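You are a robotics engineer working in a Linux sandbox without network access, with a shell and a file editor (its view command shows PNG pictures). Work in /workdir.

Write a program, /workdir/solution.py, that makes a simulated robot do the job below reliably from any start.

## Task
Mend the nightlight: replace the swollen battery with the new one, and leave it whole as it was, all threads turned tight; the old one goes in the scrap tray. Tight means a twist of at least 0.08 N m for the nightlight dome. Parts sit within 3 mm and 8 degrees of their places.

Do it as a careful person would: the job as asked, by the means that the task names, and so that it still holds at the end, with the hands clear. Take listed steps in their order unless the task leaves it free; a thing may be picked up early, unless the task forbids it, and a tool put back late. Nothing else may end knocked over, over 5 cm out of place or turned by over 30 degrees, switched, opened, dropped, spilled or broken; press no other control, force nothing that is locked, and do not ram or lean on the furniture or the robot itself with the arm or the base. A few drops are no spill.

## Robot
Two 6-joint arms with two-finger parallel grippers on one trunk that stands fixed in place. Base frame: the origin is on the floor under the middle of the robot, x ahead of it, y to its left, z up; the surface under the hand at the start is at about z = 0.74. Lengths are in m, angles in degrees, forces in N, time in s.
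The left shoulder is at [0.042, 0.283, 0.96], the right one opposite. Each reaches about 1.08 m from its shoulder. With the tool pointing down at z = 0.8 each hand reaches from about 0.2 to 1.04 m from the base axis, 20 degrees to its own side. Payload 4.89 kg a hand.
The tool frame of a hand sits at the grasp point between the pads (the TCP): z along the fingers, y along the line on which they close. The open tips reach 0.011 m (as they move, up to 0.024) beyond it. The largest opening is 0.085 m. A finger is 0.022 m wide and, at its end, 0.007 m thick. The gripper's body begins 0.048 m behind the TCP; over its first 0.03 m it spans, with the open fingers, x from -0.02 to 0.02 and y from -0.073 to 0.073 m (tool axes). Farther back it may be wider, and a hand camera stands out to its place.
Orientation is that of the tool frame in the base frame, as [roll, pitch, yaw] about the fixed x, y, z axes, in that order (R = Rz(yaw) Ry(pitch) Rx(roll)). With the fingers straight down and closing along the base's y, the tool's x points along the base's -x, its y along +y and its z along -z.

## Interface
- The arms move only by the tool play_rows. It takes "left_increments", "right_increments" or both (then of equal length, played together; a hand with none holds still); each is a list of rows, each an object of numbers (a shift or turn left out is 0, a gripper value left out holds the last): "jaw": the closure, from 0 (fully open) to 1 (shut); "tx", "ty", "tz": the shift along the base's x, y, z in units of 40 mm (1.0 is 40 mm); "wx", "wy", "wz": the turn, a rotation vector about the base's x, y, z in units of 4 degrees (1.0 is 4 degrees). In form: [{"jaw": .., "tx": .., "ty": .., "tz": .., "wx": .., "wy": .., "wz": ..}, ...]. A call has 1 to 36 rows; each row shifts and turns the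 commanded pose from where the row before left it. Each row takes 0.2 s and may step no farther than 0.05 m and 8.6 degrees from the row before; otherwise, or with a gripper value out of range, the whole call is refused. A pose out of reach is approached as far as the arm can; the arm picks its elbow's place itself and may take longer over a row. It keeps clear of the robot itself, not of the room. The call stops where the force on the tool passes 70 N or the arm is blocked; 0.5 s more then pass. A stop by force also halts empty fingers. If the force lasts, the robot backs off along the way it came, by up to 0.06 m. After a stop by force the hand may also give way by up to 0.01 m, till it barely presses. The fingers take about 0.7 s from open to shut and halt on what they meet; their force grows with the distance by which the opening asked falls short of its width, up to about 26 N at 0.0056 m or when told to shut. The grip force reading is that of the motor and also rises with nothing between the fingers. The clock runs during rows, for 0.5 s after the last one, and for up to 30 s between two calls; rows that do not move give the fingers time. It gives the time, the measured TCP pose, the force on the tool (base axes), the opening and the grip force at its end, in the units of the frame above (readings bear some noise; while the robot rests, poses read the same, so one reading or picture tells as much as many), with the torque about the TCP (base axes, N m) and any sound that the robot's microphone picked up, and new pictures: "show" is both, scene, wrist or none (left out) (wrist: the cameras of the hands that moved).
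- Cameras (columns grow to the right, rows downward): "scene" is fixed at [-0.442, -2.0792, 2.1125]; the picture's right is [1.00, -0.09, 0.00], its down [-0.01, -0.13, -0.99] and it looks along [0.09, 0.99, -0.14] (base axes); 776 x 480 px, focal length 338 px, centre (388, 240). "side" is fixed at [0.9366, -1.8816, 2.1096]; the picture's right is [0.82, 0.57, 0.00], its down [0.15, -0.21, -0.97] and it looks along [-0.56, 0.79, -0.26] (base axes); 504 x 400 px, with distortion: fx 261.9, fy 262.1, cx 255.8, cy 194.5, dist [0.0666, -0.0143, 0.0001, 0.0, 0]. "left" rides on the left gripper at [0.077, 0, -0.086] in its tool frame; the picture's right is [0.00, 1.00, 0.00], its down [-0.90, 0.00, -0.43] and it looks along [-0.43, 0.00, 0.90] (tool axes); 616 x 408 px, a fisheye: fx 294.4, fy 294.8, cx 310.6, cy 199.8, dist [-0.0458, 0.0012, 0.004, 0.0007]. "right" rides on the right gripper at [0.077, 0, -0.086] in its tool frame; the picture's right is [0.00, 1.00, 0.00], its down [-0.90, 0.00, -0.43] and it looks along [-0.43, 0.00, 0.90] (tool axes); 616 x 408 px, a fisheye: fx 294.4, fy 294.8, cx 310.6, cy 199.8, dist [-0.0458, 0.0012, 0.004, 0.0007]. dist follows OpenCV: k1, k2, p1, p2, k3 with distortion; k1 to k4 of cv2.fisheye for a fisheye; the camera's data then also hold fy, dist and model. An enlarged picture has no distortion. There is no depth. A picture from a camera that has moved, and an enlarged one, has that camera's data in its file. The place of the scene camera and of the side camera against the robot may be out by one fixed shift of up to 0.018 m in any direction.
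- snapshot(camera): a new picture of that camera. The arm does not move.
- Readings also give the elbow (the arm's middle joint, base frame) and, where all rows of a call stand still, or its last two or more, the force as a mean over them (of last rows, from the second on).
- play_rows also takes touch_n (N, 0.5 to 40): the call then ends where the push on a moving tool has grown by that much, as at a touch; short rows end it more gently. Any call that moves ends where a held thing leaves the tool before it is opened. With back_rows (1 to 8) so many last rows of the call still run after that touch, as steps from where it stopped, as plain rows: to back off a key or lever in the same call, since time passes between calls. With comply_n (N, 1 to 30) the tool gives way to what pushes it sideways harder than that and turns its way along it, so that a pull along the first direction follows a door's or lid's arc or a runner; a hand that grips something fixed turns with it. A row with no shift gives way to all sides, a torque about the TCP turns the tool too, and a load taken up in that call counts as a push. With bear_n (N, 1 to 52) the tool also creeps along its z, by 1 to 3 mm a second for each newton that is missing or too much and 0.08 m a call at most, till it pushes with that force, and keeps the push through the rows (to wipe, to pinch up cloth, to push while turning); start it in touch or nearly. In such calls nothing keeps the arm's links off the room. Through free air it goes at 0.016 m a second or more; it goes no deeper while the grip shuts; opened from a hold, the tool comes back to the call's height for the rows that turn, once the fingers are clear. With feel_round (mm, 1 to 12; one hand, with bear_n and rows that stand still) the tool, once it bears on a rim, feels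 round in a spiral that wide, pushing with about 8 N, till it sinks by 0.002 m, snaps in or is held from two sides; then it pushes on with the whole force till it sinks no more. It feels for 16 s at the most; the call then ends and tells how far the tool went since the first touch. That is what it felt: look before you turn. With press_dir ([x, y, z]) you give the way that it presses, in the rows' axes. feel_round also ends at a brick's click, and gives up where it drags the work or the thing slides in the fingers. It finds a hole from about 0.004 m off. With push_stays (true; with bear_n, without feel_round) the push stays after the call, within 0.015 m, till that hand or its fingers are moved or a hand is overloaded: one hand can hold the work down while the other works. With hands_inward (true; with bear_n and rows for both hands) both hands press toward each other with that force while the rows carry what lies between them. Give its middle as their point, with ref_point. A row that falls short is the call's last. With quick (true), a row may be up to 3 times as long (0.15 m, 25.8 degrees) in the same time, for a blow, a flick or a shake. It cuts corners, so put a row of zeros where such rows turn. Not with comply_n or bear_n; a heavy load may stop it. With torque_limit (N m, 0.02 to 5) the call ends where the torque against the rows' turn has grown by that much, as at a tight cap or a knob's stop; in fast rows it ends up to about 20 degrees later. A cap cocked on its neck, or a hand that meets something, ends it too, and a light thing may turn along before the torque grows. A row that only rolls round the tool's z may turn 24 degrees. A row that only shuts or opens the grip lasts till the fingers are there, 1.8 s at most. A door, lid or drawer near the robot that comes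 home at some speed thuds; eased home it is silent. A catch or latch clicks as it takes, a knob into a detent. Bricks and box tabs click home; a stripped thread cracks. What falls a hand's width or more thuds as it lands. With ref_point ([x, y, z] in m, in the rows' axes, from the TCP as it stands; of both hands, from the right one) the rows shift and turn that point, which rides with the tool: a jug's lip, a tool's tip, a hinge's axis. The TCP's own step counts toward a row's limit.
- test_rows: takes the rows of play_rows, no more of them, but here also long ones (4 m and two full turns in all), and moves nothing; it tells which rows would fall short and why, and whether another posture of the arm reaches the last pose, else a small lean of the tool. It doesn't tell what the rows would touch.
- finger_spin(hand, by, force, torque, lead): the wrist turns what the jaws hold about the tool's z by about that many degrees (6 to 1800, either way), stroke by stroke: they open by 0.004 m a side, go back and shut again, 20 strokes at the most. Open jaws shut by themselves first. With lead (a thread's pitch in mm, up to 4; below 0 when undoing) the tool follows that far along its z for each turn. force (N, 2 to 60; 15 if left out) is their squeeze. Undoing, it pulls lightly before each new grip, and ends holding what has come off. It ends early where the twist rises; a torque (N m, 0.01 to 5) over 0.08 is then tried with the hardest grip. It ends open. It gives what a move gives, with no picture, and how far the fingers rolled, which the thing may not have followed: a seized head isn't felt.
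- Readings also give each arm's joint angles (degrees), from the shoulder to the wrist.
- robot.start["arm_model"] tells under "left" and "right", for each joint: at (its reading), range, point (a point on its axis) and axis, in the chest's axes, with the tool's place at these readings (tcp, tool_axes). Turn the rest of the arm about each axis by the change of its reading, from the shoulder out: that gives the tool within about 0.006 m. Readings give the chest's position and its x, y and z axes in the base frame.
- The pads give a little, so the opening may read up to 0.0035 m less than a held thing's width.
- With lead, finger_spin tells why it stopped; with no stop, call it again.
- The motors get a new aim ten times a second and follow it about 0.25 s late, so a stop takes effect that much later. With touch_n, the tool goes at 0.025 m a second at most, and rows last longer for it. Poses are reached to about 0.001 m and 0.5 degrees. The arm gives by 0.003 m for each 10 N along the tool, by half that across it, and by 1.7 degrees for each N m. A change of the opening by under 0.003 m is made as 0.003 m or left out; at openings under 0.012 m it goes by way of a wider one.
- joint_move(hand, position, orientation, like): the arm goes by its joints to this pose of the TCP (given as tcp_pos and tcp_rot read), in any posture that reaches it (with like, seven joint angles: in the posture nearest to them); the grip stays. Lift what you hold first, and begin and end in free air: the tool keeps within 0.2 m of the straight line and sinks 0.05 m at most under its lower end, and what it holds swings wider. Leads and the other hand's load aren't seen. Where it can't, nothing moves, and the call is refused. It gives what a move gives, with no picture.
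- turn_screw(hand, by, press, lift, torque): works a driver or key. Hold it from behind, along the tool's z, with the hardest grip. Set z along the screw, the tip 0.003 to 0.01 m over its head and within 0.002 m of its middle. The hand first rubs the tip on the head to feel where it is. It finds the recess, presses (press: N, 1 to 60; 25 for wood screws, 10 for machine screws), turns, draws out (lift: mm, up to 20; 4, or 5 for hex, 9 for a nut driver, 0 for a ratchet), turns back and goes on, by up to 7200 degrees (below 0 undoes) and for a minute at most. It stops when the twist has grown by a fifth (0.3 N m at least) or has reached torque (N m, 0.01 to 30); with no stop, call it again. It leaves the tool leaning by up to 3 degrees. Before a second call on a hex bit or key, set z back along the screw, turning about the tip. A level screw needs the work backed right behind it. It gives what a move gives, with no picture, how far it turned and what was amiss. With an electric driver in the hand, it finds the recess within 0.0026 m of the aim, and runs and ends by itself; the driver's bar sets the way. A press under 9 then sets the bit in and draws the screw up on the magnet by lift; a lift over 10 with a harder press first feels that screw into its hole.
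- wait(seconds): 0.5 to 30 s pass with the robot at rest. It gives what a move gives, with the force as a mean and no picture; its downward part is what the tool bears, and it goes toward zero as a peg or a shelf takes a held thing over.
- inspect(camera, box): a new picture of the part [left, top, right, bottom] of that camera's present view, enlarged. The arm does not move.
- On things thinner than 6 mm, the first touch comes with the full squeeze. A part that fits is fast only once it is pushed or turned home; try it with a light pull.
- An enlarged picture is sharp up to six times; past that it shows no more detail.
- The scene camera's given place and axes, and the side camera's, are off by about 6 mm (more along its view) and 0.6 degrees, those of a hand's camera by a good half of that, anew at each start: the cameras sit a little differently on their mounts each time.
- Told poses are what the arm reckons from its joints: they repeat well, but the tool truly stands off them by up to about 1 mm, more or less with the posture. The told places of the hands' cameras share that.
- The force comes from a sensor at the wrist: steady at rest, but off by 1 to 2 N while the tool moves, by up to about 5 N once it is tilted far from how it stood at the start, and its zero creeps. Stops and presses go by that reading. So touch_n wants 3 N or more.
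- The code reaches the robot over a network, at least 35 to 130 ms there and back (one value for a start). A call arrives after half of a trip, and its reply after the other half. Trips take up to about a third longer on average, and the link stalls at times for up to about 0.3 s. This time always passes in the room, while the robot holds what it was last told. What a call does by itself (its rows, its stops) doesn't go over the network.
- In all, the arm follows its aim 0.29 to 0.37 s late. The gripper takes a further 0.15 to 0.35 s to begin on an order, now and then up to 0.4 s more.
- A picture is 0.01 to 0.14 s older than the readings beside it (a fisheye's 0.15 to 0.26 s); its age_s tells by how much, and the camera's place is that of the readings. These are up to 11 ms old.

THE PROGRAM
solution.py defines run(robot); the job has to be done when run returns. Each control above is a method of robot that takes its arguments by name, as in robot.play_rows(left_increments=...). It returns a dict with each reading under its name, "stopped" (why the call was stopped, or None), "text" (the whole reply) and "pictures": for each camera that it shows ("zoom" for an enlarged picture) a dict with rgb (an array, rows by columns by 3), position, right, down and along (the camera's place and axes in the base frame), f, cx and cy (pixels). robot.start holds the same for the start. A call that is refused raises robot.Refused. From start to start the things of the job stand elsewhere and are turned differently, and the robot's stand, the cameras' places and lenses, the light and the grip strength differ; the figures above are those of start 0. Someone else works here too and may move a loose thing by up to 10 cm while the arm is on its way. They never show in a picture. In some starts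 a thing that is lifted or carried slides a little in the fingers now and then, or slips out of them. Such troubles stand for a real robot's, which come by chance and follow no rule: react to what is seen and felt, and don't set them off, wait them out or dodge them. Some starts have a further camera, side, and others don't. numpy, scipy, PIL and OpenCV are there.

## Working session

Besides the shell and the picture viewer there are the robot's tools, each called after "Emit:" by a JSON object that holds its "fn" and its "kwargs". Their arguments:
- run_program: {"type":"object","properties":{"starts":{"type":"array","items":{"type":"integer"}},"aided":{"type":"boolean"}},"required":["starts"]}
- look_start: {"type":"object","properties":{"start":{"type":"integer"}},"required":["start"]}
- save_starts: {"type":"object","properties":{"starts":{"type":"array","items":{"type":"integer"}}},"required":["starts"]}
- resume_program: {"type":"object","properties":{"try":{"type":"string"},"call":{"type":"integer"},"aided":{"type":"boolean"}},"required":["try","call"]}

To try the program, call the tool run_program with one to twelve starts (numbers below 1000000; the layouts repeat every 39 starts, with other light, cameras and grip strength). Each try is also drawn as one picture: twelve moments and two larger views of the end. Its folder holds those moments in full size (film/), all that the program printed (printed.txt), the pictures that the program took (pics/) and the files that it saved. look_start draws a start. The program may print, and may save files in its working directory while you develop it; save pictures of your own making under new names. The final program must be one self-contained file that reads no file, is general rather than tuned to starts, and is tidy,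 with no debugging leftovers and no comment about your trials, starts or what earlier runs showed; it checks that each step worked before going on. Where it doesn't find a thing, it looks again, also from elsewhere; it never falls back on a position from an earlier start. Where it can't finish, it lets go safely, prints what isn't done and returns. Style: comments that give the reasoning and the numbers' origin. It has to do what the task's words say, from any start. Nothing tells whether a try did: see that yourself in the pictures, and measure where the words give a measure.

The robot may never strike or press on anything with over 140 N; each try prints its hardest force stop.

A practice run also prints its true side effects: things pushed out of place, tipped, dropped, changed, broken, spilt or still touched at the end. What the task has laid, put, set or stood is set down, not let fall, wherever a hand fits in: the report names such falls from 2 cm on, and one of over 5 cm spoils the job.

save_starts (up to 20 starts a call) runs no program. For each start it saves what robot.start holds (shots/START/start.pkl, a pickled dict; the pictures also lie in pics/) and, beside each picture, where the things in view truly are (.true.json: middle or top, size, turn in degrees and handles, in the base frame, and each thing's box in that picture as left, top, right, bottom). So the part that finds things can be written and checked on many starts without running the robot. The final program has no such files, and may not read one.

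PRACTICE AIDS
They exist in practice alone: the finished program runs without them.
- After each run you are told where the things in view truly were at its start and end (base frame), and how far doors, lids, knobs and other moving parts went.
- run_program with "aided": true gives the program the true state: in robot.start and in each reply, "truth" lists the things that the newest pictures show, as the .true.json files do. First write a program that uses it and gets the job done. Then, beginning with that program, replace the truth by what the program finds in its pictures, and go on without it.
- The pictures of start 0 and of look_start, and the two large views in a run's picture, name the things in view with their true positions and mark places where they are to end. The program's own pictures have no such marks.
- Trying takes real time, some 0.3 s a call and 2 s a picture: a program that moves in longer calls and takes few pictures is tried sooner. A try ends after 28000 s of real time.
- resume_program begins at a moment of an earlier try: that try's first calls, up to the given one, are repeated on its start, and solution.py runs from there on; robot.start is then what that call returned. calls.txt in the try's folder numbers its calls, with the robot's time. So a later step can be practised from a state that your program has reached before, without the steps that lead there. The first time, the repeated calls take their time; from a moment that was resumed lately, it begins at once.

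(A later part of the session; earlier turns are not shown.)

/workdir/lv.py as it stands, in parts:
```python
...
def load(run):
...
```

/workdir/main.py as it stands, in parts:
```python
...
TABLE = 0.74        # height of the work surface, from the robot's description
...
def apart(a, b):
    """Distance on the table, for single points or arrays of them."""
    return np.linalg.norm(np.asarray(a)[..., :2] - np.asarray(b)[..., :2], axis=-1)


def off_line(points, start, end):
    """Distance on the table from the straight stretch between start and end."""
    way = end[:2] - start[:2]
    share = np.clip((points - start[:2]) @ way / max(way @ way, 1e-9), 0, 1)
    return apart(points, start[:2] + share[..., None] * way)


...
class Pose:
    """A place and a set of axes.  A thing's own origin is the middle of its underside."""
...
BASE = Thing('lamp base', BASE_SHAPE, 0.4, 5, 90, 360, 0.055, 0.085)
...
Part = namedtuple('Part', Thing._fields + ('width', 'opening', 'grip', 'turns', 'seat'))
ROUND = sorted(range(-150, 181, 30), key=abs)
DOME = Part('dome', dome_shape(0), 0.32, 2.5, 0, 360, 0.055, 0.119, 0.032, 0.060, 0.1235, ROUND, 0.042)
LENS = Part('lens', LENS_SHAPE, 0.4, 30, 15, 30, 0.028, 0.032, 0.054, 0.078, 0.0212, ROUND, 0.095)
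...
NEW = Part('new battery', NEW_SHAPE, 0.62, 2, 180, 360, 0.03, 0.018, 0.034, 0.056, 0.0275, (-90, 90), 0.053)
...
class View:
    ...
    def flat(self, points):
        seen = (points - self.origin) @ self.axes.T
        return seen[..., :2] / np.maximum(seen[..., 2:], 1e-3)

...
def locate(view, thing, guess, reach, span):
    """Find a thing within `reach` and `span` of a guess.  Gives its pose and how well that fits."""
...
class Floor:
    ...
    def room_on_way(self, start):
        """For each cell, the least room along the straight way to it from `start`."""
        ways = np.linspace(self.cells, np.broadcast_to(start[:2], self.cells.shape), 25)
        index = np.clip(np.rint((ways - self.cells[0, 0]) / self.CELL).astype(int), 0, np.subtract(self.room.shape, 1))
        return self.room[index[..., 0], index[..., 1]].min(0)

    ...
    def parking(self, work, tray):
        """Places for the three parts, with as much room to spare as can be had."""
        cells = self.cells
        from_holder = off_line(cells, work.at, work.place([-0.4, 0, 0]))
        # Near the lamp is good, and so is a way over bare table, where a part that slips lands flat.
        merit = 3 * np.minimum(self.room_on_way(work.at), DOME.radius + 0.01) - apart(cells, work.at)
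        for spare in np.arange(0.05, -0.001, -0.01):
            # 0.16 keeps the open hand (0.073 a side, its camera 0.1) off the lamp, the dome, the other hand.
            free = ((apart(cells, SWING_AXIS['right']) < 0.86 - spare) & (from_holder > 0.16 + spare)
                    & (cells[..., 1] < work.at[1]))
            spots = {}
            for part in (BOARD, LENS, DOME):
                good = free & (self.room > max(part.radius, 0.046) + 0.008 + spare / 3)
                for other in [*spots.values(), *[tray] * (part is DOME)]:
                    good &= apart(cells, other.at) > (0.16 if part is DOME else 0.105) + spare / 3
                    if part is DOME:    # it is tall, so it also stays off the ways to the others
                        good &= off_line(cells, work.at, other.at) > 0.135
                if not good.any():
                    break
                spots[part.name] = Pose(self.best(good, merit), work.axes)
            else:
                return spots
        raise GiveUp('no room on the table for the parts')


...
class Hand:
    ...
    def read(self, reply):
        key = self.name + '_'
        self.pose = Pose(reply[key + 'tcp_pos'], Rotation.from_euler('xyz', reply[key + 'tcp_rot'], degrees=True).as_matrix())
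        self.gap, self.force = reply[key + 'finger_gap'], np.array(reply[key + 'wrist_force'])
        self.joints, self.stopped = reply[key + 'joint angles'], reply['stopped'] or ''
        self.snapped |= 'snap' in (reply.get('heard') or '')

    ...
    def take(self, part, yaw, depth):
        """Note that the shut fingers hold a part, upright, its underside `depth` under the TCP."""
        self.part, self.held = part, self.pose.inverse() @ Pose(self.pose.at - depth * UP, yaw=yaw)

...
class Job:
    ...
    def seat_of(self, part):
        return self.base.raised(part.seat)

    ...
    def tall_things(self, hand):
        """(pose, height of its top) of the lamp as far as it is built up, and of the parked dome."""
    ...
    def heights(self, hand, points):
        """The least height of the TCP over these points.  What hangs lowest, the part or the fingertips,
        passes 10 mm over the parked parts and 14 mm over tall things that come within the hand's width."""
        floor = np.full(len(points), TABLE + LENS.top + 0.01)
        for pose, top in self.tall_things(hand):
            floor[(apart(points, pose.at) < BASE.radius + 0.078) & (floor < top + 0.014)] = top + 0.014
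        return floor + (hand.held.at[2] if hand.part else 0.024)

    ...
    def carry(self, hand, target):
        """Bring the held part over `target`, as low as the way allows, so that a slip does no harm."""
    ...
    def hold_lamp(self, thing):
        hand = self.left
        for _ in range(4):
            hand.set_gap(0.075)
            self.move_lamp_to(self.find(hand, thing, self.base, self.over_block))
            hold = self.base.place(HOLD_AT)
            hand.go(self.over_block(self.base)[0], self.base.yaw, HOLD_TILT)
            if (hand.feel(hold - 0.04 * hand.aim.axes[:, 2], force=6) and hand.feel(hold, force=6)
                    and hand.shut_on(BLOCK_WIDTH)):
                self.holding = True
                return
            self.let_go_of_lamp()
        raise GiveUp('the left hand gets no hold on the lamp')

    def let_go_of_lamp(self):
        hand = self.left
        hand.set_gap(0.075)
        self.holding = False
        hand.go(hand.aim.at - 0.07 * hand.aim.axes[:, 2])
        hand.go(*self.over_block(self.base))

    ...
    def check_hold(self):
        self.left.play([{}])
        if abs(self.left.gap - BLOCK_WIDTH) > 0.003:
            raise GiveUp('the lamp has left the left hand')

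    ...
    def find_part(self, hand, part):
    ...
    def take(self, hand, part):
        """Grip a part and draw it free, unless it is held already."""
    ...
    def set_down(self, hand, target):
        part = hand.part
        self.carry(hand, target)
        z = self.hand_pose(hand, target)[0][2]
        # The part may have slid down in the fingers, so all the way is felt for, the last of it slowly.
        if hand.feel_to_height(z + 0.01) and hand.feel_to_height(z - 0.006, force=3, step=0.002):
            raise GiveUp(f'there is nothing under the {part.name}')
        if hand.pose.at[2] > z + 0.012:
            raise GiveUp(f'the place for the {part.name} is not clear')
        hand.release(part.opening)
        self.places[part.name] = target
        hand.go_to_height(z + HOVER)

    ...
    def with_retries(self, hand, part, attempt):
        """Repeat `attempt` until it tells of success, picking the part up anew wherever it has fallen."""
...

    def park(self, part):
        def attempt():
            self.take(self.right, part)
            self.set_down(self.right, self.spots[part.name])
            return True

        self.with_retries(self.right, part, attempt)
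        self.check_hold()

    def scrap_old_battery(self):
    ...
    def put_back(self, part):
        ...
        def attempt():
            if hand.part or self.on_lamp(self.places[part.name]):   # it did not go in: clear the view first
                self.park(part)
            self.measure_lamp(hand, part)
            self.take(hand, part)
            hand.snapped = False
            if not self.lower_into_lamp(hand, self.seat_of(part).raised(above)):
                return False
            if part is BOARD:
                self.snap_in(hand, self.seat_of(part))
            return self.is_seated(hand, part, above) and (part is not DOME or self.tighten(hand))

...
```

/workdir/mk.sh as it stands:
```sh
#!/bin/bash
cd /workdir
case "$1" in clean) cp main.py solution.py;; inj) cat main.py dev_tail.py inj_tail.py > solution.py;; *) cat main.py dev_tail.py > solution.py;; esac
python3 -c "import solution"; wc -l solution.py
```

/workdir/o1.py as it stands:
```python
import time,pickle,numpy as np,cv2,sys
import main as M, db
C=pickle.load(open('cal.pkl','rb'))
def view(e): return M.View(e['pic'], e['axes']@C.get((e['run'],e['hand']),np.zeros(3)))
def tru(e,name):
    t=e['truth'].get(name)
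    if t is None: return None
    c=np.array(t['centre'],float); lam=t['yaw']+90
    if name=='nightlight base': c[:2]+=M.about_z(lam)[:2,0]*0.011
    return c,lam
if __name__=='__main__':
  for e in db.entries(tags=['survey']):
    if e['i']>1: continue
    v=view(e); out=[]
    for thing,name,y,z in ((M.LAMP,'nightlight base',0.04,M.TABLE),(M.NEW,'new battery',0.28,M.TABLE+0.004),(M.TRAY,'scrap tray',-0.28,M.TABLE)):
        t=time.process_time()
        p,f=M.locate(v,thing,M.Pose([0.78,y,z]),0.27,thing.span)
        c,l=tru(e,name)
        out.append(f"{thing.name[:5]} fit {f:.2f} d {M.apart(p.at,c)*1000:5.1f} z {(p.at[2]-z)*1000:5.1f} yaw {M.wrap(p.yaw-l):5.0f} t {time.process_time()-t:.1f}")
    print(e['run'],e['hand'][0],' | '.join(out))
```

Emit:
{"fn": "run_program", "kwargs": {"starts": [0,1,2,3,4,5,6,7,8,9,10,11], "aided": true}}

```text
start 0: the program ran to its end; ended at 297 s after 157 calls; force stops 0; side effects: lamp base is still touched; picture: runs/026_start0/film.png
truly, at the start (base frame, m): nightlight base middle [0.814, -0.039, 0.782], turned -108.0 degrees; prism lens middle [0.824, -0.042, 0.851], turned -108.0 degrees; new battery middle [0.817, 0.286, 0.753], turned -87.0 degrees; light board middle [0.824, -0.042, 0.83], turned -108.0 degrees; nightlight dome middle [0.824, -0.042, 0.842], turned -108.0 degrees; lamp scrap top [0.802, -0.331, 0.744], turned -62.0 degrees; scrap tray middle [0.802, -0.331, 0.746], turned -62.0 degrees; spares tray middle [0.817, 0.286, 0.746], turned -87.0 degrees
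truly, at the end (base frame, m): nightlight base middle [0.692, 0.042, 0.783], turned -100.0 degrees; prism lens middle [0.831, -0.171, 0.756], turned -100.0 degrees; new battery middle [0.817, 0.286, 0.753], turned -87.0 degrees; light board middle [0.678, -0.096, 0.754], turned -51.0 degrees; nightlight dome middle [0.613, -0.155, 0.786], turned 51.0 degrees; swollen battery middle [0.703, 0.04, 0.802], turned -100.0 degrees; lamp scrap top [0.802, -0.331, 0.744], turned -62.0 degrees; scrap tray middle [0.802, -0.331, 0.746], turned -62.0 degrees; spares tray middle [0.817, 0.286, 0.746], turned -87.0 degrees; nightlight leaflet middle [1.023, 0.124, 0.873], turned -89.0 degrees
dome d 87 -> r 177 z 47 tilt 127 yaw 49.0
lens d 86 -> r 93 z 16 tilt 0 yaw -99.0
lens d 33 -> r 259 z 16 tilt 0 yaw 168.0
lens d 38 -> r 178 z 16 tilt 0 yaw -93.0
light board d 89 -> r 139 z 14 tilt 0 yaw -51.0
giveup the fingers get no grip on the light board

start 1: the program ran to its end; ended at 205 s after 98 calls; force stops 0; side effects: lamp base is still touched; lamp board is still touched; picture: runs/026_start1/film.png
truly, at the start (base frame, m): nightlight base middle [0.801, 0.105, 0.782], turned -127.0 degrees; prism lens middle [0.809, 0.099, 0.851], turned -127.0 degrees; new battery middle [0.822, 0.272, 0.753], turned -85.0 degrees; light board middle [0.809, 0.099, 0.83], turned -127.0 degrees; nightlight dome middle [0.809, 0.099, 0.842], turned -127.0 degrees; lamp scrap top [0.8, -0.322, 0.744], turned -114.0 degrees; spares tray middle [0.822, 0.272, 0.746], turned -85.0 degrees
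truly, at the end (base frame, m): nightlight base middle [0.698, 0.042, 0.783], turned -100.0 degrees; prism lens middle [0.766, -0.015, 0.759], turned 117.0 degrees; new battery middle [0.822, 0.272, 0.753], turned -85.0 degrees; light board middle [0.709, -0.002, 0.853], turned -101.0 degrees; nightlight dome middle [0.681, -0.298, 0.787], turned -66.0 degrees; swollen battery middle [0.708, 0.04, 0.802], turned -100.0 degrees; lamp scrap top [0.8, -0.322, 0.744], turned -114.0 degrees; spares tray middle [0.822, 0.272, 0.746], turned -85.0 degrees; nightlight leaflet middle [1.05, 0.089, 0.873], turned -80.0 degrees; scrap tray middle [0.8, -0.322, 0.746], turned -114.0 degrees
dome d 78 -> r 339 z 47 tilt 127 yaw -66.0
lens d 80 -> r 81 z 16 tilt 0 yaw -99.0
lens d 21 -> r 80 z 16 tilt 180 yaw 168.0
light board d 21 -> r 123 z 14 tilt 0 yaw -129.0
giveup the right hand cannot reach [ 0.71 -0.02  0.87]

start 2: the program ran to its end; ended at 191 s after 99 calls; force stops 0; side effects: lamp base is still touched; picture: runs/026_start2/film.png
truly, at the start (base frame, m): nightlight base middle [0.866, 0.052, 0.782], turned -92.0 degrees; prism lens middle [0.877, 0.051, 0.851], turned -92.0 degrees; new battery middle [0.858, 0.269, 0.753], turned -93.0 degrees; light board middle [0.877, 0.051, 0.83], turned -92.0 degrees; nightlight dome middle [0.877, 0.051, 0.842], turned -92.0 degrees; lamp scrap top [0.915, -0.365, 0.744], turned -85.0 degrees
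truly, at the end (base frame, m): nightlight base middle [0.783, -0.012, 0.783], turned -100.0 degrees; prism lens middle [0.771, -0.193, 0.756], turned 95.0 degrees; new battery middle [0.858, 0.269, 0.753], turned -93.0 degrees; light board middle [0.883, -0.058, 0.754], turned -110.0 degrees; nightlight dome middle [0.804, -0.309, 0.787], turned -71.0 degrees; swollen battery middle [0.872, -0.074, 0.765], turned -144.0 degrees; lamp scrap top [0.915, -0.365, 0.744], turned -85.0 degrees; spares tray middle [0.858, 0.269, 0.746], turned -93.0 degrees; scrap tray middle [0.915, -0.365, 0.746], turned -85.0 degrees; nightlight leaflet middle [1.158, 0.09, 0.873], turned -81.0 degrees
dome d 63 -> r 294 z 47 tilt 127 yaw -71.0
lens d 74 -> r 180 z 16 tilt 180 yaw 95.0
light board d 24 -> r 97 z 33 tilt 29 yaw -113.0
swollen battery d 87 -> r 86 z 9 tilt 0 yaw -90.0
swollen battery d 36 -> r 97 z 25 tilt 40 yaw -144.0

start 3: the program ran to its end; ended at 205 s after 101 calls; force stops 0; side effects: lamp base is still touched; lamp battery old was dropped, not set down; picture: runs/026_start3/film.png
truly, at the start (base frame, m): nightlight base middle [0.768, -0.095, 0.782], turned -121.0 degrees; prism lens middle [0.777, -0.1, 0.851], turned -121.0 degrees; new battery middle [0.776, 0.299, 0.753], turned -92.0 degrees; light board middle [0.777, -0.1, 0.83], turned -121.0 degrees; nightlight dome middle [0.777, -0.1, 0.842], turned -121.0 degrees; lamp scrap top [0.793, -0.335, 0.744], turned -79.0 degrees; scrap tray middle [0.793, -0.335, 0.746], turned -79.0 degrees; spares tray middle [0.776, 0.299, 0.746], turned -92.0 degrees
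truly, at the end (base frame, m): nightlight base middle [0.697, 0.042, 0.783], turned -100.0 degrees; prism lens middle [0.777, -0.061, 0.756], turned 177.0 degrees; new battery middle [0.776, 0.299, 0.753], turned -92.0 degrees; light board middle [0.801, 0.006, 0.754], turned -121.0 degrees; nightlight dome middle [0.701, -0.211, 0.787], turned 70.0 degrees; swollen battery middle [0.681, -0.085, 0.757], turned -45.0 degrees; lamp scrap top [0.793, -0.335, 0.744], turned -79.0 degrees; spares tray middle [0.776, 0.299, 0.746], turned -92.0 degrees; nightlight leaflet middle [1.019, 0.12, 0.873], turned -84.0 degrees; scrap tray middle [0.793, -0.335, 0.746], turned -79.0 degrees
dome d 61 -> r 251 z 47 tilt 127 yaw 70.0
lens d 41 -> r 222 z 16 tilt 0 yaw -94.0
lens d 21 -> r 120 z 16 tilt 180 yaw 179.0
light board d 27 -> r 87 z 38 tilt 37 yaw -116.0
swollen battery d 59 -> r 128 z 17 tilt 90 yaw -45.0

start 4: the program ran to its end; ended at 118 s after 39 calls; force stops 0; side effects: lamp base is still touched; picture: runs/026_start4/film.png
truly, at the start (base frame, m): nightlight base middle [0.722, 0.014, 0.782], turned -116.0 degrees; prism lens middle [0.732, 0.009, 0.851], turned -116.0 degrees; new battery middle [0.827, 0.363, 0.753], turned -119.0 degrees; light board middle [0.732, 0.009, 0.83], turned -116.0 degrees; nightlight dome middle [0.732, 0.009, 0.842], turned -116.0 degrees; lamp scrap top [0.787, -0.234, 0.744], turned -114.0 degrees; scrap tray middle [0.787, -0.234, 0.746], turned -114.0 degrees
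truly, at the end (base frame, m): nightlight base middle [0.698, 0.043, 0.783], turned -100.0 degrees; prism lens middle [0.709, 0.04, 0.851], turned -104.0 degrees; new battery middle [0.827, 0.363, 0.753], turned -119.0 degrees; light board middle [0.709, 0.041, 0.83], turned -100.0 degrees; nightlight dome middle [0.709, 0.008, 0.857], turned -100.0 degrees; lamp scrap top [0.787, -0.234, 0.744], turned -114.0 degrees; scrap tray middle [0.787, -0.234, 0.746], turned -114.0 degrees; spares tray middle [0.827, 0.363, 0.746], turned -119.0 degrees; mailer front wall middle [0.915, 0.04, 0.421], turned to 0.0 degrees (shut 90.0, open 0.0); nightlight leaflet middle [1.067, 0.206, 0.873], turned -100.0 degrees
truly, parts that move: mailer front wall turns from 90 (shut) to 0 (open) degrees: 0 at the start, 0 to 0 on the way, 0 at the end; mailer right front ear turns from 90 (shut) to 0 (open) degrees: -0 at the start, -0 to -0 on the way, -0 at the end
dome d 15 -> r 32 z 117 tilt 25 yaw -100.0

start 5: the program ran to its end; ended at 106 s after 39 calls; force stops 0; side effects: lamp base is still touched; picture: runs/026_start5/film.png
truly, at the start (base frame, m): nightlight base middle [0.802, 0.095, 0.782], turned -85.0 degrees; prism lens middle [0.813, 0.096, 0.851], turned -85.0 degrees; new battery middle [0.741, 0.299, 0.753], turned -94.0 degrees; light board middle [0.813, 0.096, 0.83], turned -85.0 degrees; nightlight dome middle [0.813, 0.096, 0.842], turned -85.0 degrees; lamp scrap top [0.832, -0.323, 0.744], turned -117.0 degrees; spares tray middle [0.741, 0.299, 0.746], turned -94.0 degrees; scrap tray middle [0.832, -0.323, 0.746], turned -117.0 degrees
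truly, at the end (base frame, m): nightlight base middle [0.697, 0.043, 0.783], turned -100.0 degrees; prism lens middle [0.708, 0.04, 0.851], turned -100.0 degrees; new battery middle [0.741, 0.299, 0.753], turned -94.0 degrees; light board middle [0.708, 0.041, 0.83], turned -100.0 degrees; nightlight dome middle [0.711, 0.011, 0.857], turned 87.0 degrees; lamp scrap top [0.832, -0.323, 0.744], turned -117.0 degrees; spares tray middle [0.741, 0.299, 0.746], turned -94.0 degrees; nightlight leaflet middle [1.024, 0.173, 0.873], turned -86.0 degrees; scrap tray middle [0.832, -0.323, 0.746], turned -117.0 degrees
dome d 15 -> r 29 z 117 tilt 24 yaw 87.0

start 6: the program ran to its end; ended at 120 s after 39 calls; force stops 0; side effects: lamp base is still touched; picture: runs/026_start6/film.png
truly, at the start (base frame, m): nightlight base middle [0.726, 0.078, 0.782], turned -121.0 degrees; prism lens middle [0.736, 0.073, 0.851], turned -121.0 degrees; new battery middle [0.729, 0.373, 0.753], turned -62.0 degrees; light board middle [0.736, 0.073, 0.83], turned -121.0 degrees; nightlight dome middle [0.736, 0.073, 0.842], turned -121.0 degrees; lamp scrap top [0.786, -0.245, 0.744], turned -80.0 degrees; spares tray middle [0.729, 0.373, 0.746], turned -62.0 degrees; scrap tray middle [0.786, -0.245, 0.746], turned -80.0 degrees
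truly, at the end (base frame, m): nightlight base middle [0.697, 0.042, 0.783], turned -100.0 degrees; prism lens middle [0.708, 0.04, 0.851], turned -101.0 degrees; new battery middle [0.729, 0.373, 0.753], turned -62.0 degrees; light board middle [0.708, 0.041, 0.83], turned -100.0 degrees; nightlight dome middle [0.707, 0.008, 0.857], turned -98.0 degrees; lamp scrap top [0.786, -0.245, 0.744], turned -80.0 degrees; scrap tray middle [0.786, -0.245, 0.746], turned -80.0 degrees; spares tray middle [0.729, 0.373, 0.746], turned -62.0 degrees; nightlight leaflet middle [1.039, 0.2, 0.873], turned -76.0 degrees
dome d 22 -> r 32 z 117 tilt 25 yaw -98.0

start 7: the program ran to its end; ended at 379 s after 198 calls; force stops 0; side effects: lamp dome on the floor; lamp base is still touched; lamp battery old was dropped, not set down; picture: runs/026_start7/film.png
truly, at the start (base frame, m): nightlight base middle [0.775, 0.194, 0.782], turned -140.0 degrees; prism lens middle [0.782, 0.185, 0.851], turned -140.0 degrees; new battery middle [0.817, 0.388, 0.753], turned -88.0 degrees; light board middle [0.782, 0.185, 0.83], turned -140.0 degrees; nightlight dome middle [0.782, 0.185, 0.842], turned -140.0 degrees; lamp scrap top [0.879, -0.24, 0.744], turned -83.0 degrees; spares tray middle [0.817, 0.388, 0.746], turned -88.0 degrees; scrap tray middle [0.879, -0.24, 0.746], turned -83.0 degrees
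truly, at the end (base frame, m): 
dome d 74 -> r 983 z -692 tilt 127 yaw -132.0
lens d 38 -> r 220 z 16 tilt 0 yaw -112.0
lens d 23 -> r 213 z 16 tilt 0 yaw -109.0
lens d 34 -> r 106 z 16 tilt 180 yaw 55.0
light board d 26 -> r 98 z 14 tilt 0 yaw -109.0
light board d 63 -> r 105 z 14 tilt 0 yaw -88.0
light board d 66 -> r 97 z 14 tilt 0 yaw -82.0
swollen battery d 56 -> r 56 z 105 tilt 1 yaw -100.0
swollen battery d 64 -> r 56 z 105 tilt 1 yaw -100.0
giveup the swollen battery is not to be found

start 8: the program ran to its end; ended at 233 s after 116 calls; force stops 0; side effects: lamp base is still touched; picture: runs/026_start8/film.png
truly, at the start (base frame, m): nightlight base middle [0.702, -0.05, 0.782], turned -72.0 degrees; prism lens middle [0.712, -0.047, 0.851], turned -72.0 degrees; new battery middle [0.73, 0.297, 0.753], turned -121.0 degrees; light board middle [0.712, -0.047, 0.83], turned -72.0 degrees; nightlight dome middle [0.712, -0.047, 0.842], turned -72.0 degrees; lamp scrap top [0.817, -0.325, 0.744], turned -107.0 degrees; scrap tray middle [0.817, -0.325, 0.746], turned -107.0 degrees; spares tray middle [0.73, 0.297, 0.746], turned -121.0 degrees
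truly, at the end (base frame, m): nightlight base middle [0.698, 0.042, 0.783], turned -100.0 degrees; prism lens middle [0.751, -0.028, 0.756], turned 134.0 degrees; new battery middle [0.73, 0.297, 0.753], turned -121.0 degrees; light board middle [0.711, 0.023, 0.835], turned -102.0 degrees; nightlight dome middle [0.65, -0.384, 0.799], turned -97.0 degrees; lamp scrap top [0.817, -0.325, 0.744], turned -107.0 degrees; spares tray middle [0.73, 0.297, 0.746], turned -121.0 degrees; scrap tray middle [0.817, -0.325, 0.746], turned -107.0 degrees; nightlight leaflet middle [1.055, 0.161, 0.873], turned -86.0 degrees
dome d 23 -> r 416 z 59 tilt 0 yaw 89.0
lens d 89 -> r 89 z 16 tilt 0 yaw -99.0
lens d 39 -> r 80 z 16 tilt 180 yaw 125.0
light board d 60 -> r 141 z 14 tilt 0 yaw -144.0
light board d 20 -> r 17 z 95 tilt 13 yaw -102.0

start 9: the program ran to its end; ended at 103 s after 39 calls; force stops 0; side effects: lamp base is still touched; picture: runs/026_start9/film.png
truly, at the start (base frame, m): nightlight base middle [0.698, -0.081, 0.782], turned -133.0 degrees; prism lens middle [0.706, -0.089, 0.851], turned -133.0 degrees; new battery middle [0.732, 0.34, 0.753], turned -62.0 degrees; light board middle [0.706, -0.089, 0.83], turned -133.0 degrees; nightlight dome middle [0.706, -0.089, 0.842], turned -133.0 degrees; lamp scrap top [0.82, -0.273, 0.744], turned -86.0 degrees; spares tray middle [0.732, 0.34, 0.746], turned -62.0 degrees; scrap tray middle [0.82, -0.273, 0.746], turned -86.0 degrees
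truly, at the end (base frame, m): nightlight base middle [0.699, 0.042, 0.783], turned -100.0 degrees; prism lens middle [0.709, 0.04, 0.851], turned -101.0 degrees; new battery middle [0.732, 0.34, 0.753], turned -62.0 degrees; light board middle [0.709, 0.04, 0.83], turned -100.0 degrees; nightlight dome middle [0.709, 0.008, 0.857], turned 79.0 degrees; lamp scrap top [0.82, -0.273, 0.744], turned -86.0 degrees; spares tray middle [0.732, 0.34, 0.746], turned -62.0 degrees; scrap tray middle [0.82, -0.273, 0.746], turned -86.0 degrees; nightlight leaflet middle [1.0, 0.227, 0.873], turned -78.0 degrees
dome d 29 -> r 32 z 117 tilt 25 yaw 79.0

start 10: the program ran to its end; ended at 114 s after 39 calls; force stops 0; side effects: lamp base is still touched; picture: runs/026_start10/film.png
truly, at the start (base frame, m): nightlight base middle [0.687, -0.051, 0.782], turned -90.0 degrees; prism lens middle [0.698, -0.051, 0.851], turned -90.0 degrees; new battery middle [0.802, 0.275, 0.753], turned -61.0 degrees; light board middle [0.698, -0.051, 0.83], turned -90.0 degrees; nightlight dome middle [0.698, -0.051, 0.842], turned -90.0 degrees; lamp scrap top [0.792, -0.356, 0.744], turned -64.0 degrees; spares tray middle [0.802, 0.275, 0.746], turned -61.0 degrees; scrap tray middle [0.792, -0.356, 0.746], turned -64.0 degrees
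truly, at the end (base frame, m): nightlight base middle [0.697, 0.042, 0.783], turned -100.0 degrees; prism lens middle [0.708, 0.039, 0.851], turned -104.0 degrees; new battery middle [0.802, 0.275, 0.753], turned -61.0 degrees; light board middle [0.708, 0.04, 0.83], turned -100.0 degrees; nightlight dome middle [0.706, 0.007, 0.857], turned -99.0 degrees; lamp scrap top [0.792, -0.356, 0.744], turned -64.0 degrees; spares tray middle [0.802, 0.275, 0.746], turned -61.0 degrees; scrap tray middle [0.792, -0.356, 0.746], turned -64.0 degrees; nightlight leaflet middle [1.067, 0.158, 0.873], turned -97.0 degrees
dome d 40 -> r 33 z 117 tilt 25 yaw -99.0

start 11: the program ran to its end; ended at 239 s after 115 calls; force stops 0; side effects: lamp base is still touched; lamp battery old was dropped, not set down; picture: runs/026_start11/film.png
truly, at the start (base frame, m): nightlight base middle [0.801, 0.063, 0.782], turned -141.0 degrees; prism lens middle [0.808, 0.055, 0.851], turned -141.0 degrees; new battery middle [0.763, 0.383, 0.753], turned -79.0 degrees; light board middle [0.808, 0.055, 0.83], turned -141.0 degrees; nightlight dome middle [0.808, 0.055, 0.842], turned -141.0 degrees; lamp scrap top [0.873, -0.239, 0.744], turned -99.0 degrees; spares tray middle [0.763, 0.383, 0.746], turned -79.0 degrees; nightlight leaflet middle [1.052, 0.2, 0.873], turned -97.0 degrees
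truly, at the end (base frame, m): nightlight base middle [0.742, 0.042, 0.783], turned -100.0 degrees; prism lens middle [0.914, 0.019, 0.756], turned 16.0 degrees; new battery middle [0.763, 0.383, 0.753], turned -79.0 degrees; light board middle [0.752, -0.029, 0.786], turned -150.0 degrees; nightlight dome middle [0.758, -0.334, 0.787], turned 109.0 degrees; swollen battery middle [0.893, -0.077, 0.749], turned 130.0 degrees; lamp scrap top [0.873, -0.239, 0.744], turned -99.0 degrees; spares tray middle [0.763, 0.383, 0.746], turned -79.0 degrees; scrap tray middle [0.873, -0.239, 0.746], turned -99.0 degrees; nightlight leaflet middle [1.052, 0.2, 0.873], turned -96.0 degrees
dome d 81 -> r 374 z 47 tilt 127 yaw 109.0
lens d 20 -> r 162 z 17 tilt 174 yaw 18.0
light board d 17 -> r 98 z 14 tilt 0 yaw -100.0
light board d 45 -> r 98 z 14 tilt 0 yaw -94.0
light board d 66 -> r 67 z 46 tilt 71 yaw -142.0
swollen battery d 27 -> r 181 z 9 tilt 180 yaw 130.0
```

```bash
cd /workdir && grep -n -B22 -A14 "SEE #35" runs/022_start37/log.txt | cut -c1-170 | grep -v "travel.go\|set_gap  .*g7[78]"; cat o9.py
```

```text
190-   SEE #29 lens fit 1.00 at [721.7, -351.0, 726.3] yaw -9.5 lean 15.3 d 
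191-   SEE #30 lens fit 0.17 LOW at [765.1, 12.9, 835.0] yaw -2.0 lean 0.0 d [5.9, -27.6, -0.0]
194-   SEE #31 lens fit 0.59 at [719.2, -348.6, 732.6] yaw 3.1 lean 13.5 d [-2.5, 2.4, 6.2]
195-193 t362 r put_back.take.grip.reach_round.go  [717.2, -352.0, 802.2] g78.4 F[0.0, -1.0, 0.0]
196-194 t364 r put_back.take.grip.reach_round.feel {'touch_n': 4} [717.5, -352.2, 752.6] g78.4 F[0.0, -1.0, 1.0]
197-   SEE #32 lens fit 0.51 at [720.9, -343.4, 734.3] yaw 13.3 lean 12.7 d [1.7, 5.2, 1.8]
199-197 t367 r put_back.take.grip.go  [717.1, -352.0, 802.8] g78.4 F[0.0, -1.0, 0.0]
202-   SEE #33 lens fit 0.54 at [720.3, -344.3, 731.9] yaw 11.7 lean 12.6 d [1.1, 4.3, -0.6]
203-201 t371 r put_back.take.grip.reach_round.go  [721.7, -339.7, 802.4] g78.4 F[-0.0, -0.0, -0.0]
204-202 t374 r put_back.take.grip.reach_round.feel {'touch_n': 4} [721.5, -339.6, 752.9] g78.4 F[-0.0, -1.0, 1.0] TOUCH
205-   SEE #34 lens fit 0.68 at [715.8, -345.6, 739.4] yaw 22.3 lean 0.4 d [-4.6, -1.3, 7.4]
206-204 t377 r put_back.take.grip.shut_on.set_gap  [721.9, -339.6, 759.9] g52.9 F[-4.0, -1.0, 15.0]
207-205 t379 r put_back.take.feel {'touch_n': 20} [721.8, -339.2, 769.4] g52.9 F[0.0, -1.0, -0.0]
208-206 t380 r put_back.lower_into_lamp.carry.go  [721.6, -339.4, 809.7] g52.9 F[0.0, -0.0, -1.0]
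209-207 t382 r put_back.lower_into_lamp.carry.go  [745.8, -95.2, 809.5] g52.9 F[0.0, -1.0, -0.0]
210-208 t384 r put_back.lower_into_lamp.carry.go  [745.9, -95.2, 885.6] g52.9 F[0.0, -0.0, -1.0]
211-209 t386 r put_back.lower_into_lamp.carry.go  [759.0, 40.8, 884.8] g52.9 F[-0.0, -1.0, -0.0]
212:   SEE #35 lens fit 0.53 at [751.2, 42.6, 864.2] yaw 0.9 lean 1.2 d [-7.8, 1.8, 7.3]
213-211 t388 r put_back.lower_into_lamp.go  [766.3, 37.1, 884.9] g52.9 F[0.0, -1.0, -0.0]
214-212 t389 r put_back.lower_into_lamp.feel {'touch_n': 4} [766.4, 37.3, 869.3] g52.9 F[-0.0, -1.0, 0.0]
215-213 t392 r put_back.lower_into_lamp.feel {'touch_n': 3} [766.0, 37.2, 854.8] g52.9 F[-0.0, -1.0, 0.0] TOUCH
217-215 t395 r put_back.is_seated.go  [766.2, 37.2, 905.7] g77.5 F[-0.0, -1.0, -1.0]
218-216 t396 r put_back.is_seated.measure_lamp.set_gap  [766.2, 37.3, 906.1] g85.2 F[-0.0, -1.0, -0.0]
220-   SEE #36 light board fit 0.67 at [759.0, 40.3, 815.1] yaw -10.3 lean 0.0 d [-0.2, -0.1, -0.9]
223-   SEE #37 lens fit 0.49 at [758.9, 40.0, 833.9] yaw -10.6 lean 0.0 d [-0.2, -0.4, -1.1]
224-222 t402 l put_back.check_hold  [687.4, 53.6, 767.3] g44.0 F[-1.0, 0.0, 2.0]
225-223 t404 r put_back.measure_lamp.set_gap  [759.0, 40.5, 906.4] g85.2 F[0.0, -1.0, -0.0]
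import glob,sys,numpy as np,main as M,lv,db
from o8 import pic
ims=[];lab=[]
for d in [d for r in sys.argv[1].split(',') for d in sorted(glob.glob(f'runs/{r}*'))]:
    L=lv.load(d.split('/')[1]+'/'); far=[e for e in L[:8] if e['reach']>0.25]
    lamp=[e['pose'] for e in far if e['thing'] is M.LAMP][-1]; tray=[e['pose'] for e in far if e['thing'] is M.TRAY][-1]
    F=M.Floor([e['view'] for e in far],lamp); w=F.work_place(lamp); sp=F.parking(w,tray)
    ims.append(np.ascontiguousarray(pic(F,lamp,tray,w,sp))); lab.append(d.split('start')[1]+' %.2f %.2f'%(M.apart(sp['dome'].at,sp['lens'].at),F.room_on_way(w.at)[M.apart(F.cells,sp['dome'].at)<1e-4][0]))
db.show(ims,6,256,labels=lab)
```

```bash
cd /workdir && export OMP_NUM_THREADS=1 && python3 - <<'E'
import lv, main as M, numpy as np
L=lv.load('022_start37')
for k in (29,31,32,33,34):
    e=L[k]; g=e['guess']; g=M.Pose([*g.at[:2],0.74],yaw=g.yaw)
    p,f=M.locate(e['view'],M.LENS,g,e['reach'],e['span']); print(k,np.round(p.at*1000,1),round(p.lean,1),round(p.yaw,1),round(f,2),e['truth']['prism lens']['centre'],e['truth']['prism lens']['tilt'])
E
cat o8.py | head -30
```

```text
29 [ 714.7 -346.8  739.9] 0.0 -10.4 1.0 [0.716, -0.345, 0.756] 0
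31 [ 715.7 -345.8  739.4] 0.0 -9.4 0.67 [0.716, -0.345, 0.756] 0
32 [ 716.  -345.2  739.4] 0.0 -9.1 0.6 [0.716, -0.345, 0.756] 0
33 [ 716.1 -345.5  739.1] 0.0 -8.6 0.69 [0.716, -0.345, 0.756] 0
34 [ 715.8 -345.6  739.4] 0.0 21.6 0.74 [0.716, -0.345, 0.756] 0
import numpy as np,cv2,sys,pickle,json,glob
import main as M, db
from o1 import view,tru
def pic(F,lamp,tray,work,spots):
    im=np.uint8(np.clip(F.room/0.14,0,1)*200+55*(F.room>0))[...,None].repeat(3,-1)
    k=1; im=np.ascontiguousarray(im)
    def px(p): return tuple(np.int32(np.rint((p[:2]-F.cells[0,0])/F.CELL))[::-1].tolist())
    cv2.circle(im,px(lamp.at),10,(255,0,0),1); cv2.circle(im,px(tray.at),3,(255,0,0),-1)
    if work is not None:
        cv2.circle(im,px(work.at),10,(0,160,0),1)
    for n,p in (spots or {}).items(): cv2.circle(im,px(p.at),{'dome':10,'lens':5}.get(n,9),{'dome':(200,0,200),'lens':(0,100,255)}.get(n,(0,255,0)),-1)
    return im[::-1,::-1]
def one(views,lamp,tray,name):
    F=M.Floor(views,lamp); work=spots=None
    try:
        work=F.work_place(lamp); spots=F.parking(work,tray)
    except M.GiveUp as g: print(name,g)
    return pic(F,lamp,tray,work,spots)
if __name__=='__main__':
    ims=[];lab=[];V={}
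    for e in db.entries(tags=['survey']):
        if e['i']>1: continue
        V.setdefault(e['run'],[]).append(view(e))
        if e['i']==1:
            found=[]
            for thing,y,z in ((M.LAMP,0.04,M.TABLE),(M.NEW,0.28,M.TABLE+0.004),(M.TRAY,-0.28,M.TABLE)):
                tries=[M.locate(v,thing,M.Pose([0.78,y,z]),0.27,thing.span) for v in V[e['run']]]
                found.append(max(tries,key=lambda t:t[1])); print(e['run'],thing.name,[(np.round(p.at,3).tolist(),round(p.yaw),round(float(f),2)) for p,f in tries]) if M.apart(tries[0][0].at,tries[1][0].at)>0.01 else None
            ims.append(one(V[e['run']],found[0][0],found[2][0],e['run'])); lab.append(e['run'])
    db.show(ims,4,380,labels=lab)
```

```bash
cd /workdir && python3 - <<'E'
s=open('main.py').read()
def rep(a,b,n=1):
    global s
    assert s.count(a)==n,(a,s.count(a))
    s=s.replace(a,b)
rep("ROUND = sorted(range(-150, 181, 30), key=abs)","ROUND = sorted(range(-90, 181, 30), key=abs)    # as far as the right wrist winds over the lamp")
rep('''        # Near the lamp is good, and so is a way over bare table, where a part that slips lands flat.
        merit = 3 * np.minimum(self.room_on_way(work.at), DOME.radius + 0.01) - apart(cells, work.at)
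''','''        # Near the lamp is good.  So are a way over bare table and a place off the way to the tray, so that
        # a part that slips lands flat.
        merit = (3 * np.minimum(self.room_on_way(work.at), DOME.radius + 0.01) - apart(cells, work.at)
                 + 2 * np.minimum(off_line(cells, work.at, tray.at), 0.075))
''')
rep('''        passes 10 mm over the parked parts and 14 mm over tall things that come within the hand's width."""
        floor = np.full(len(points), TABLE + LENS.top + 0.01)
        for pose, top in self.tall_things(hand):
            floor[(apart(points, pose.at) < BASE.radius + 0.078) & (floor < top + 0.014)] = top + 0.014
''','''        passes 10 mm over the parked parts and 18 mm over tall things that come within the hand's width."""
        floor = np.full(len(points), TABLE + LENS.top + 0.01)
        for pose, top in self.tall_things(hand):
            floor[(apart(points, pose.at) < BASE.radius + 0.078) & (floor < top + 0.018)] = top + 0.018
''')
rep('''        # The part may have slid down in the fingers, so all the way is felt for, the last of it slowly.
''','''        # The part may have slid down in the fingers, as far as their tips, so all the way is felt for.
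''')
rep("if hand.pose.at[2] > z + 0.012:","if hand.pose.at[2] > z + 0.03:")
rep('''    def park(self, part):
        def attempt():
            self.take(self.right, part)
            self.set_down(self.right, self.spots[part.name])
            return True

        self.with_retries(self.right, part, attempt)
        self.check_hold()
''','''    def park(self, hand, part):
        def attempt():
            self.take(hand, part)
            self.set_down(hand, self.spots[part.name])
            return True

        self.with_retries(hand, part, attempt)

    def take_off(self, part):
        self.park(self.right, part)
        self.check_hold()
''')
rep('''        def attempt():
            self.take(hand, NEW)
            self.carry(hand, self.seat_of(NEW))
''','''        def attempt():
            if hand.part:       # it did not go in: lay it back, for a better grip
                self.park(hand, NEW)
            self.take(hand, NEW)
            self.carry(hand, self.seat_of(NEW))
''')
rep('''        self.let_go_of_lamp()

        def viewpoint(base): ''','''        self.let_go_of_lamp()
        self.spots[NEW.name] = self.find_part(hand, NEW)

        def viewpoint(base): ''')
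rep("                self.park(part)\n","                self.park(hand, part)\n")
for p in ('DOME','LENS','BOARD'): rep(f"lambda: job.park({p})",f"lambda: job.take_off({p})")
open('main.py','w').write(s)
E
./mk.sh; export OMP_NUM_THREADS=1; python3 o9.py 022,025
```

```text
1139 solution.py
```

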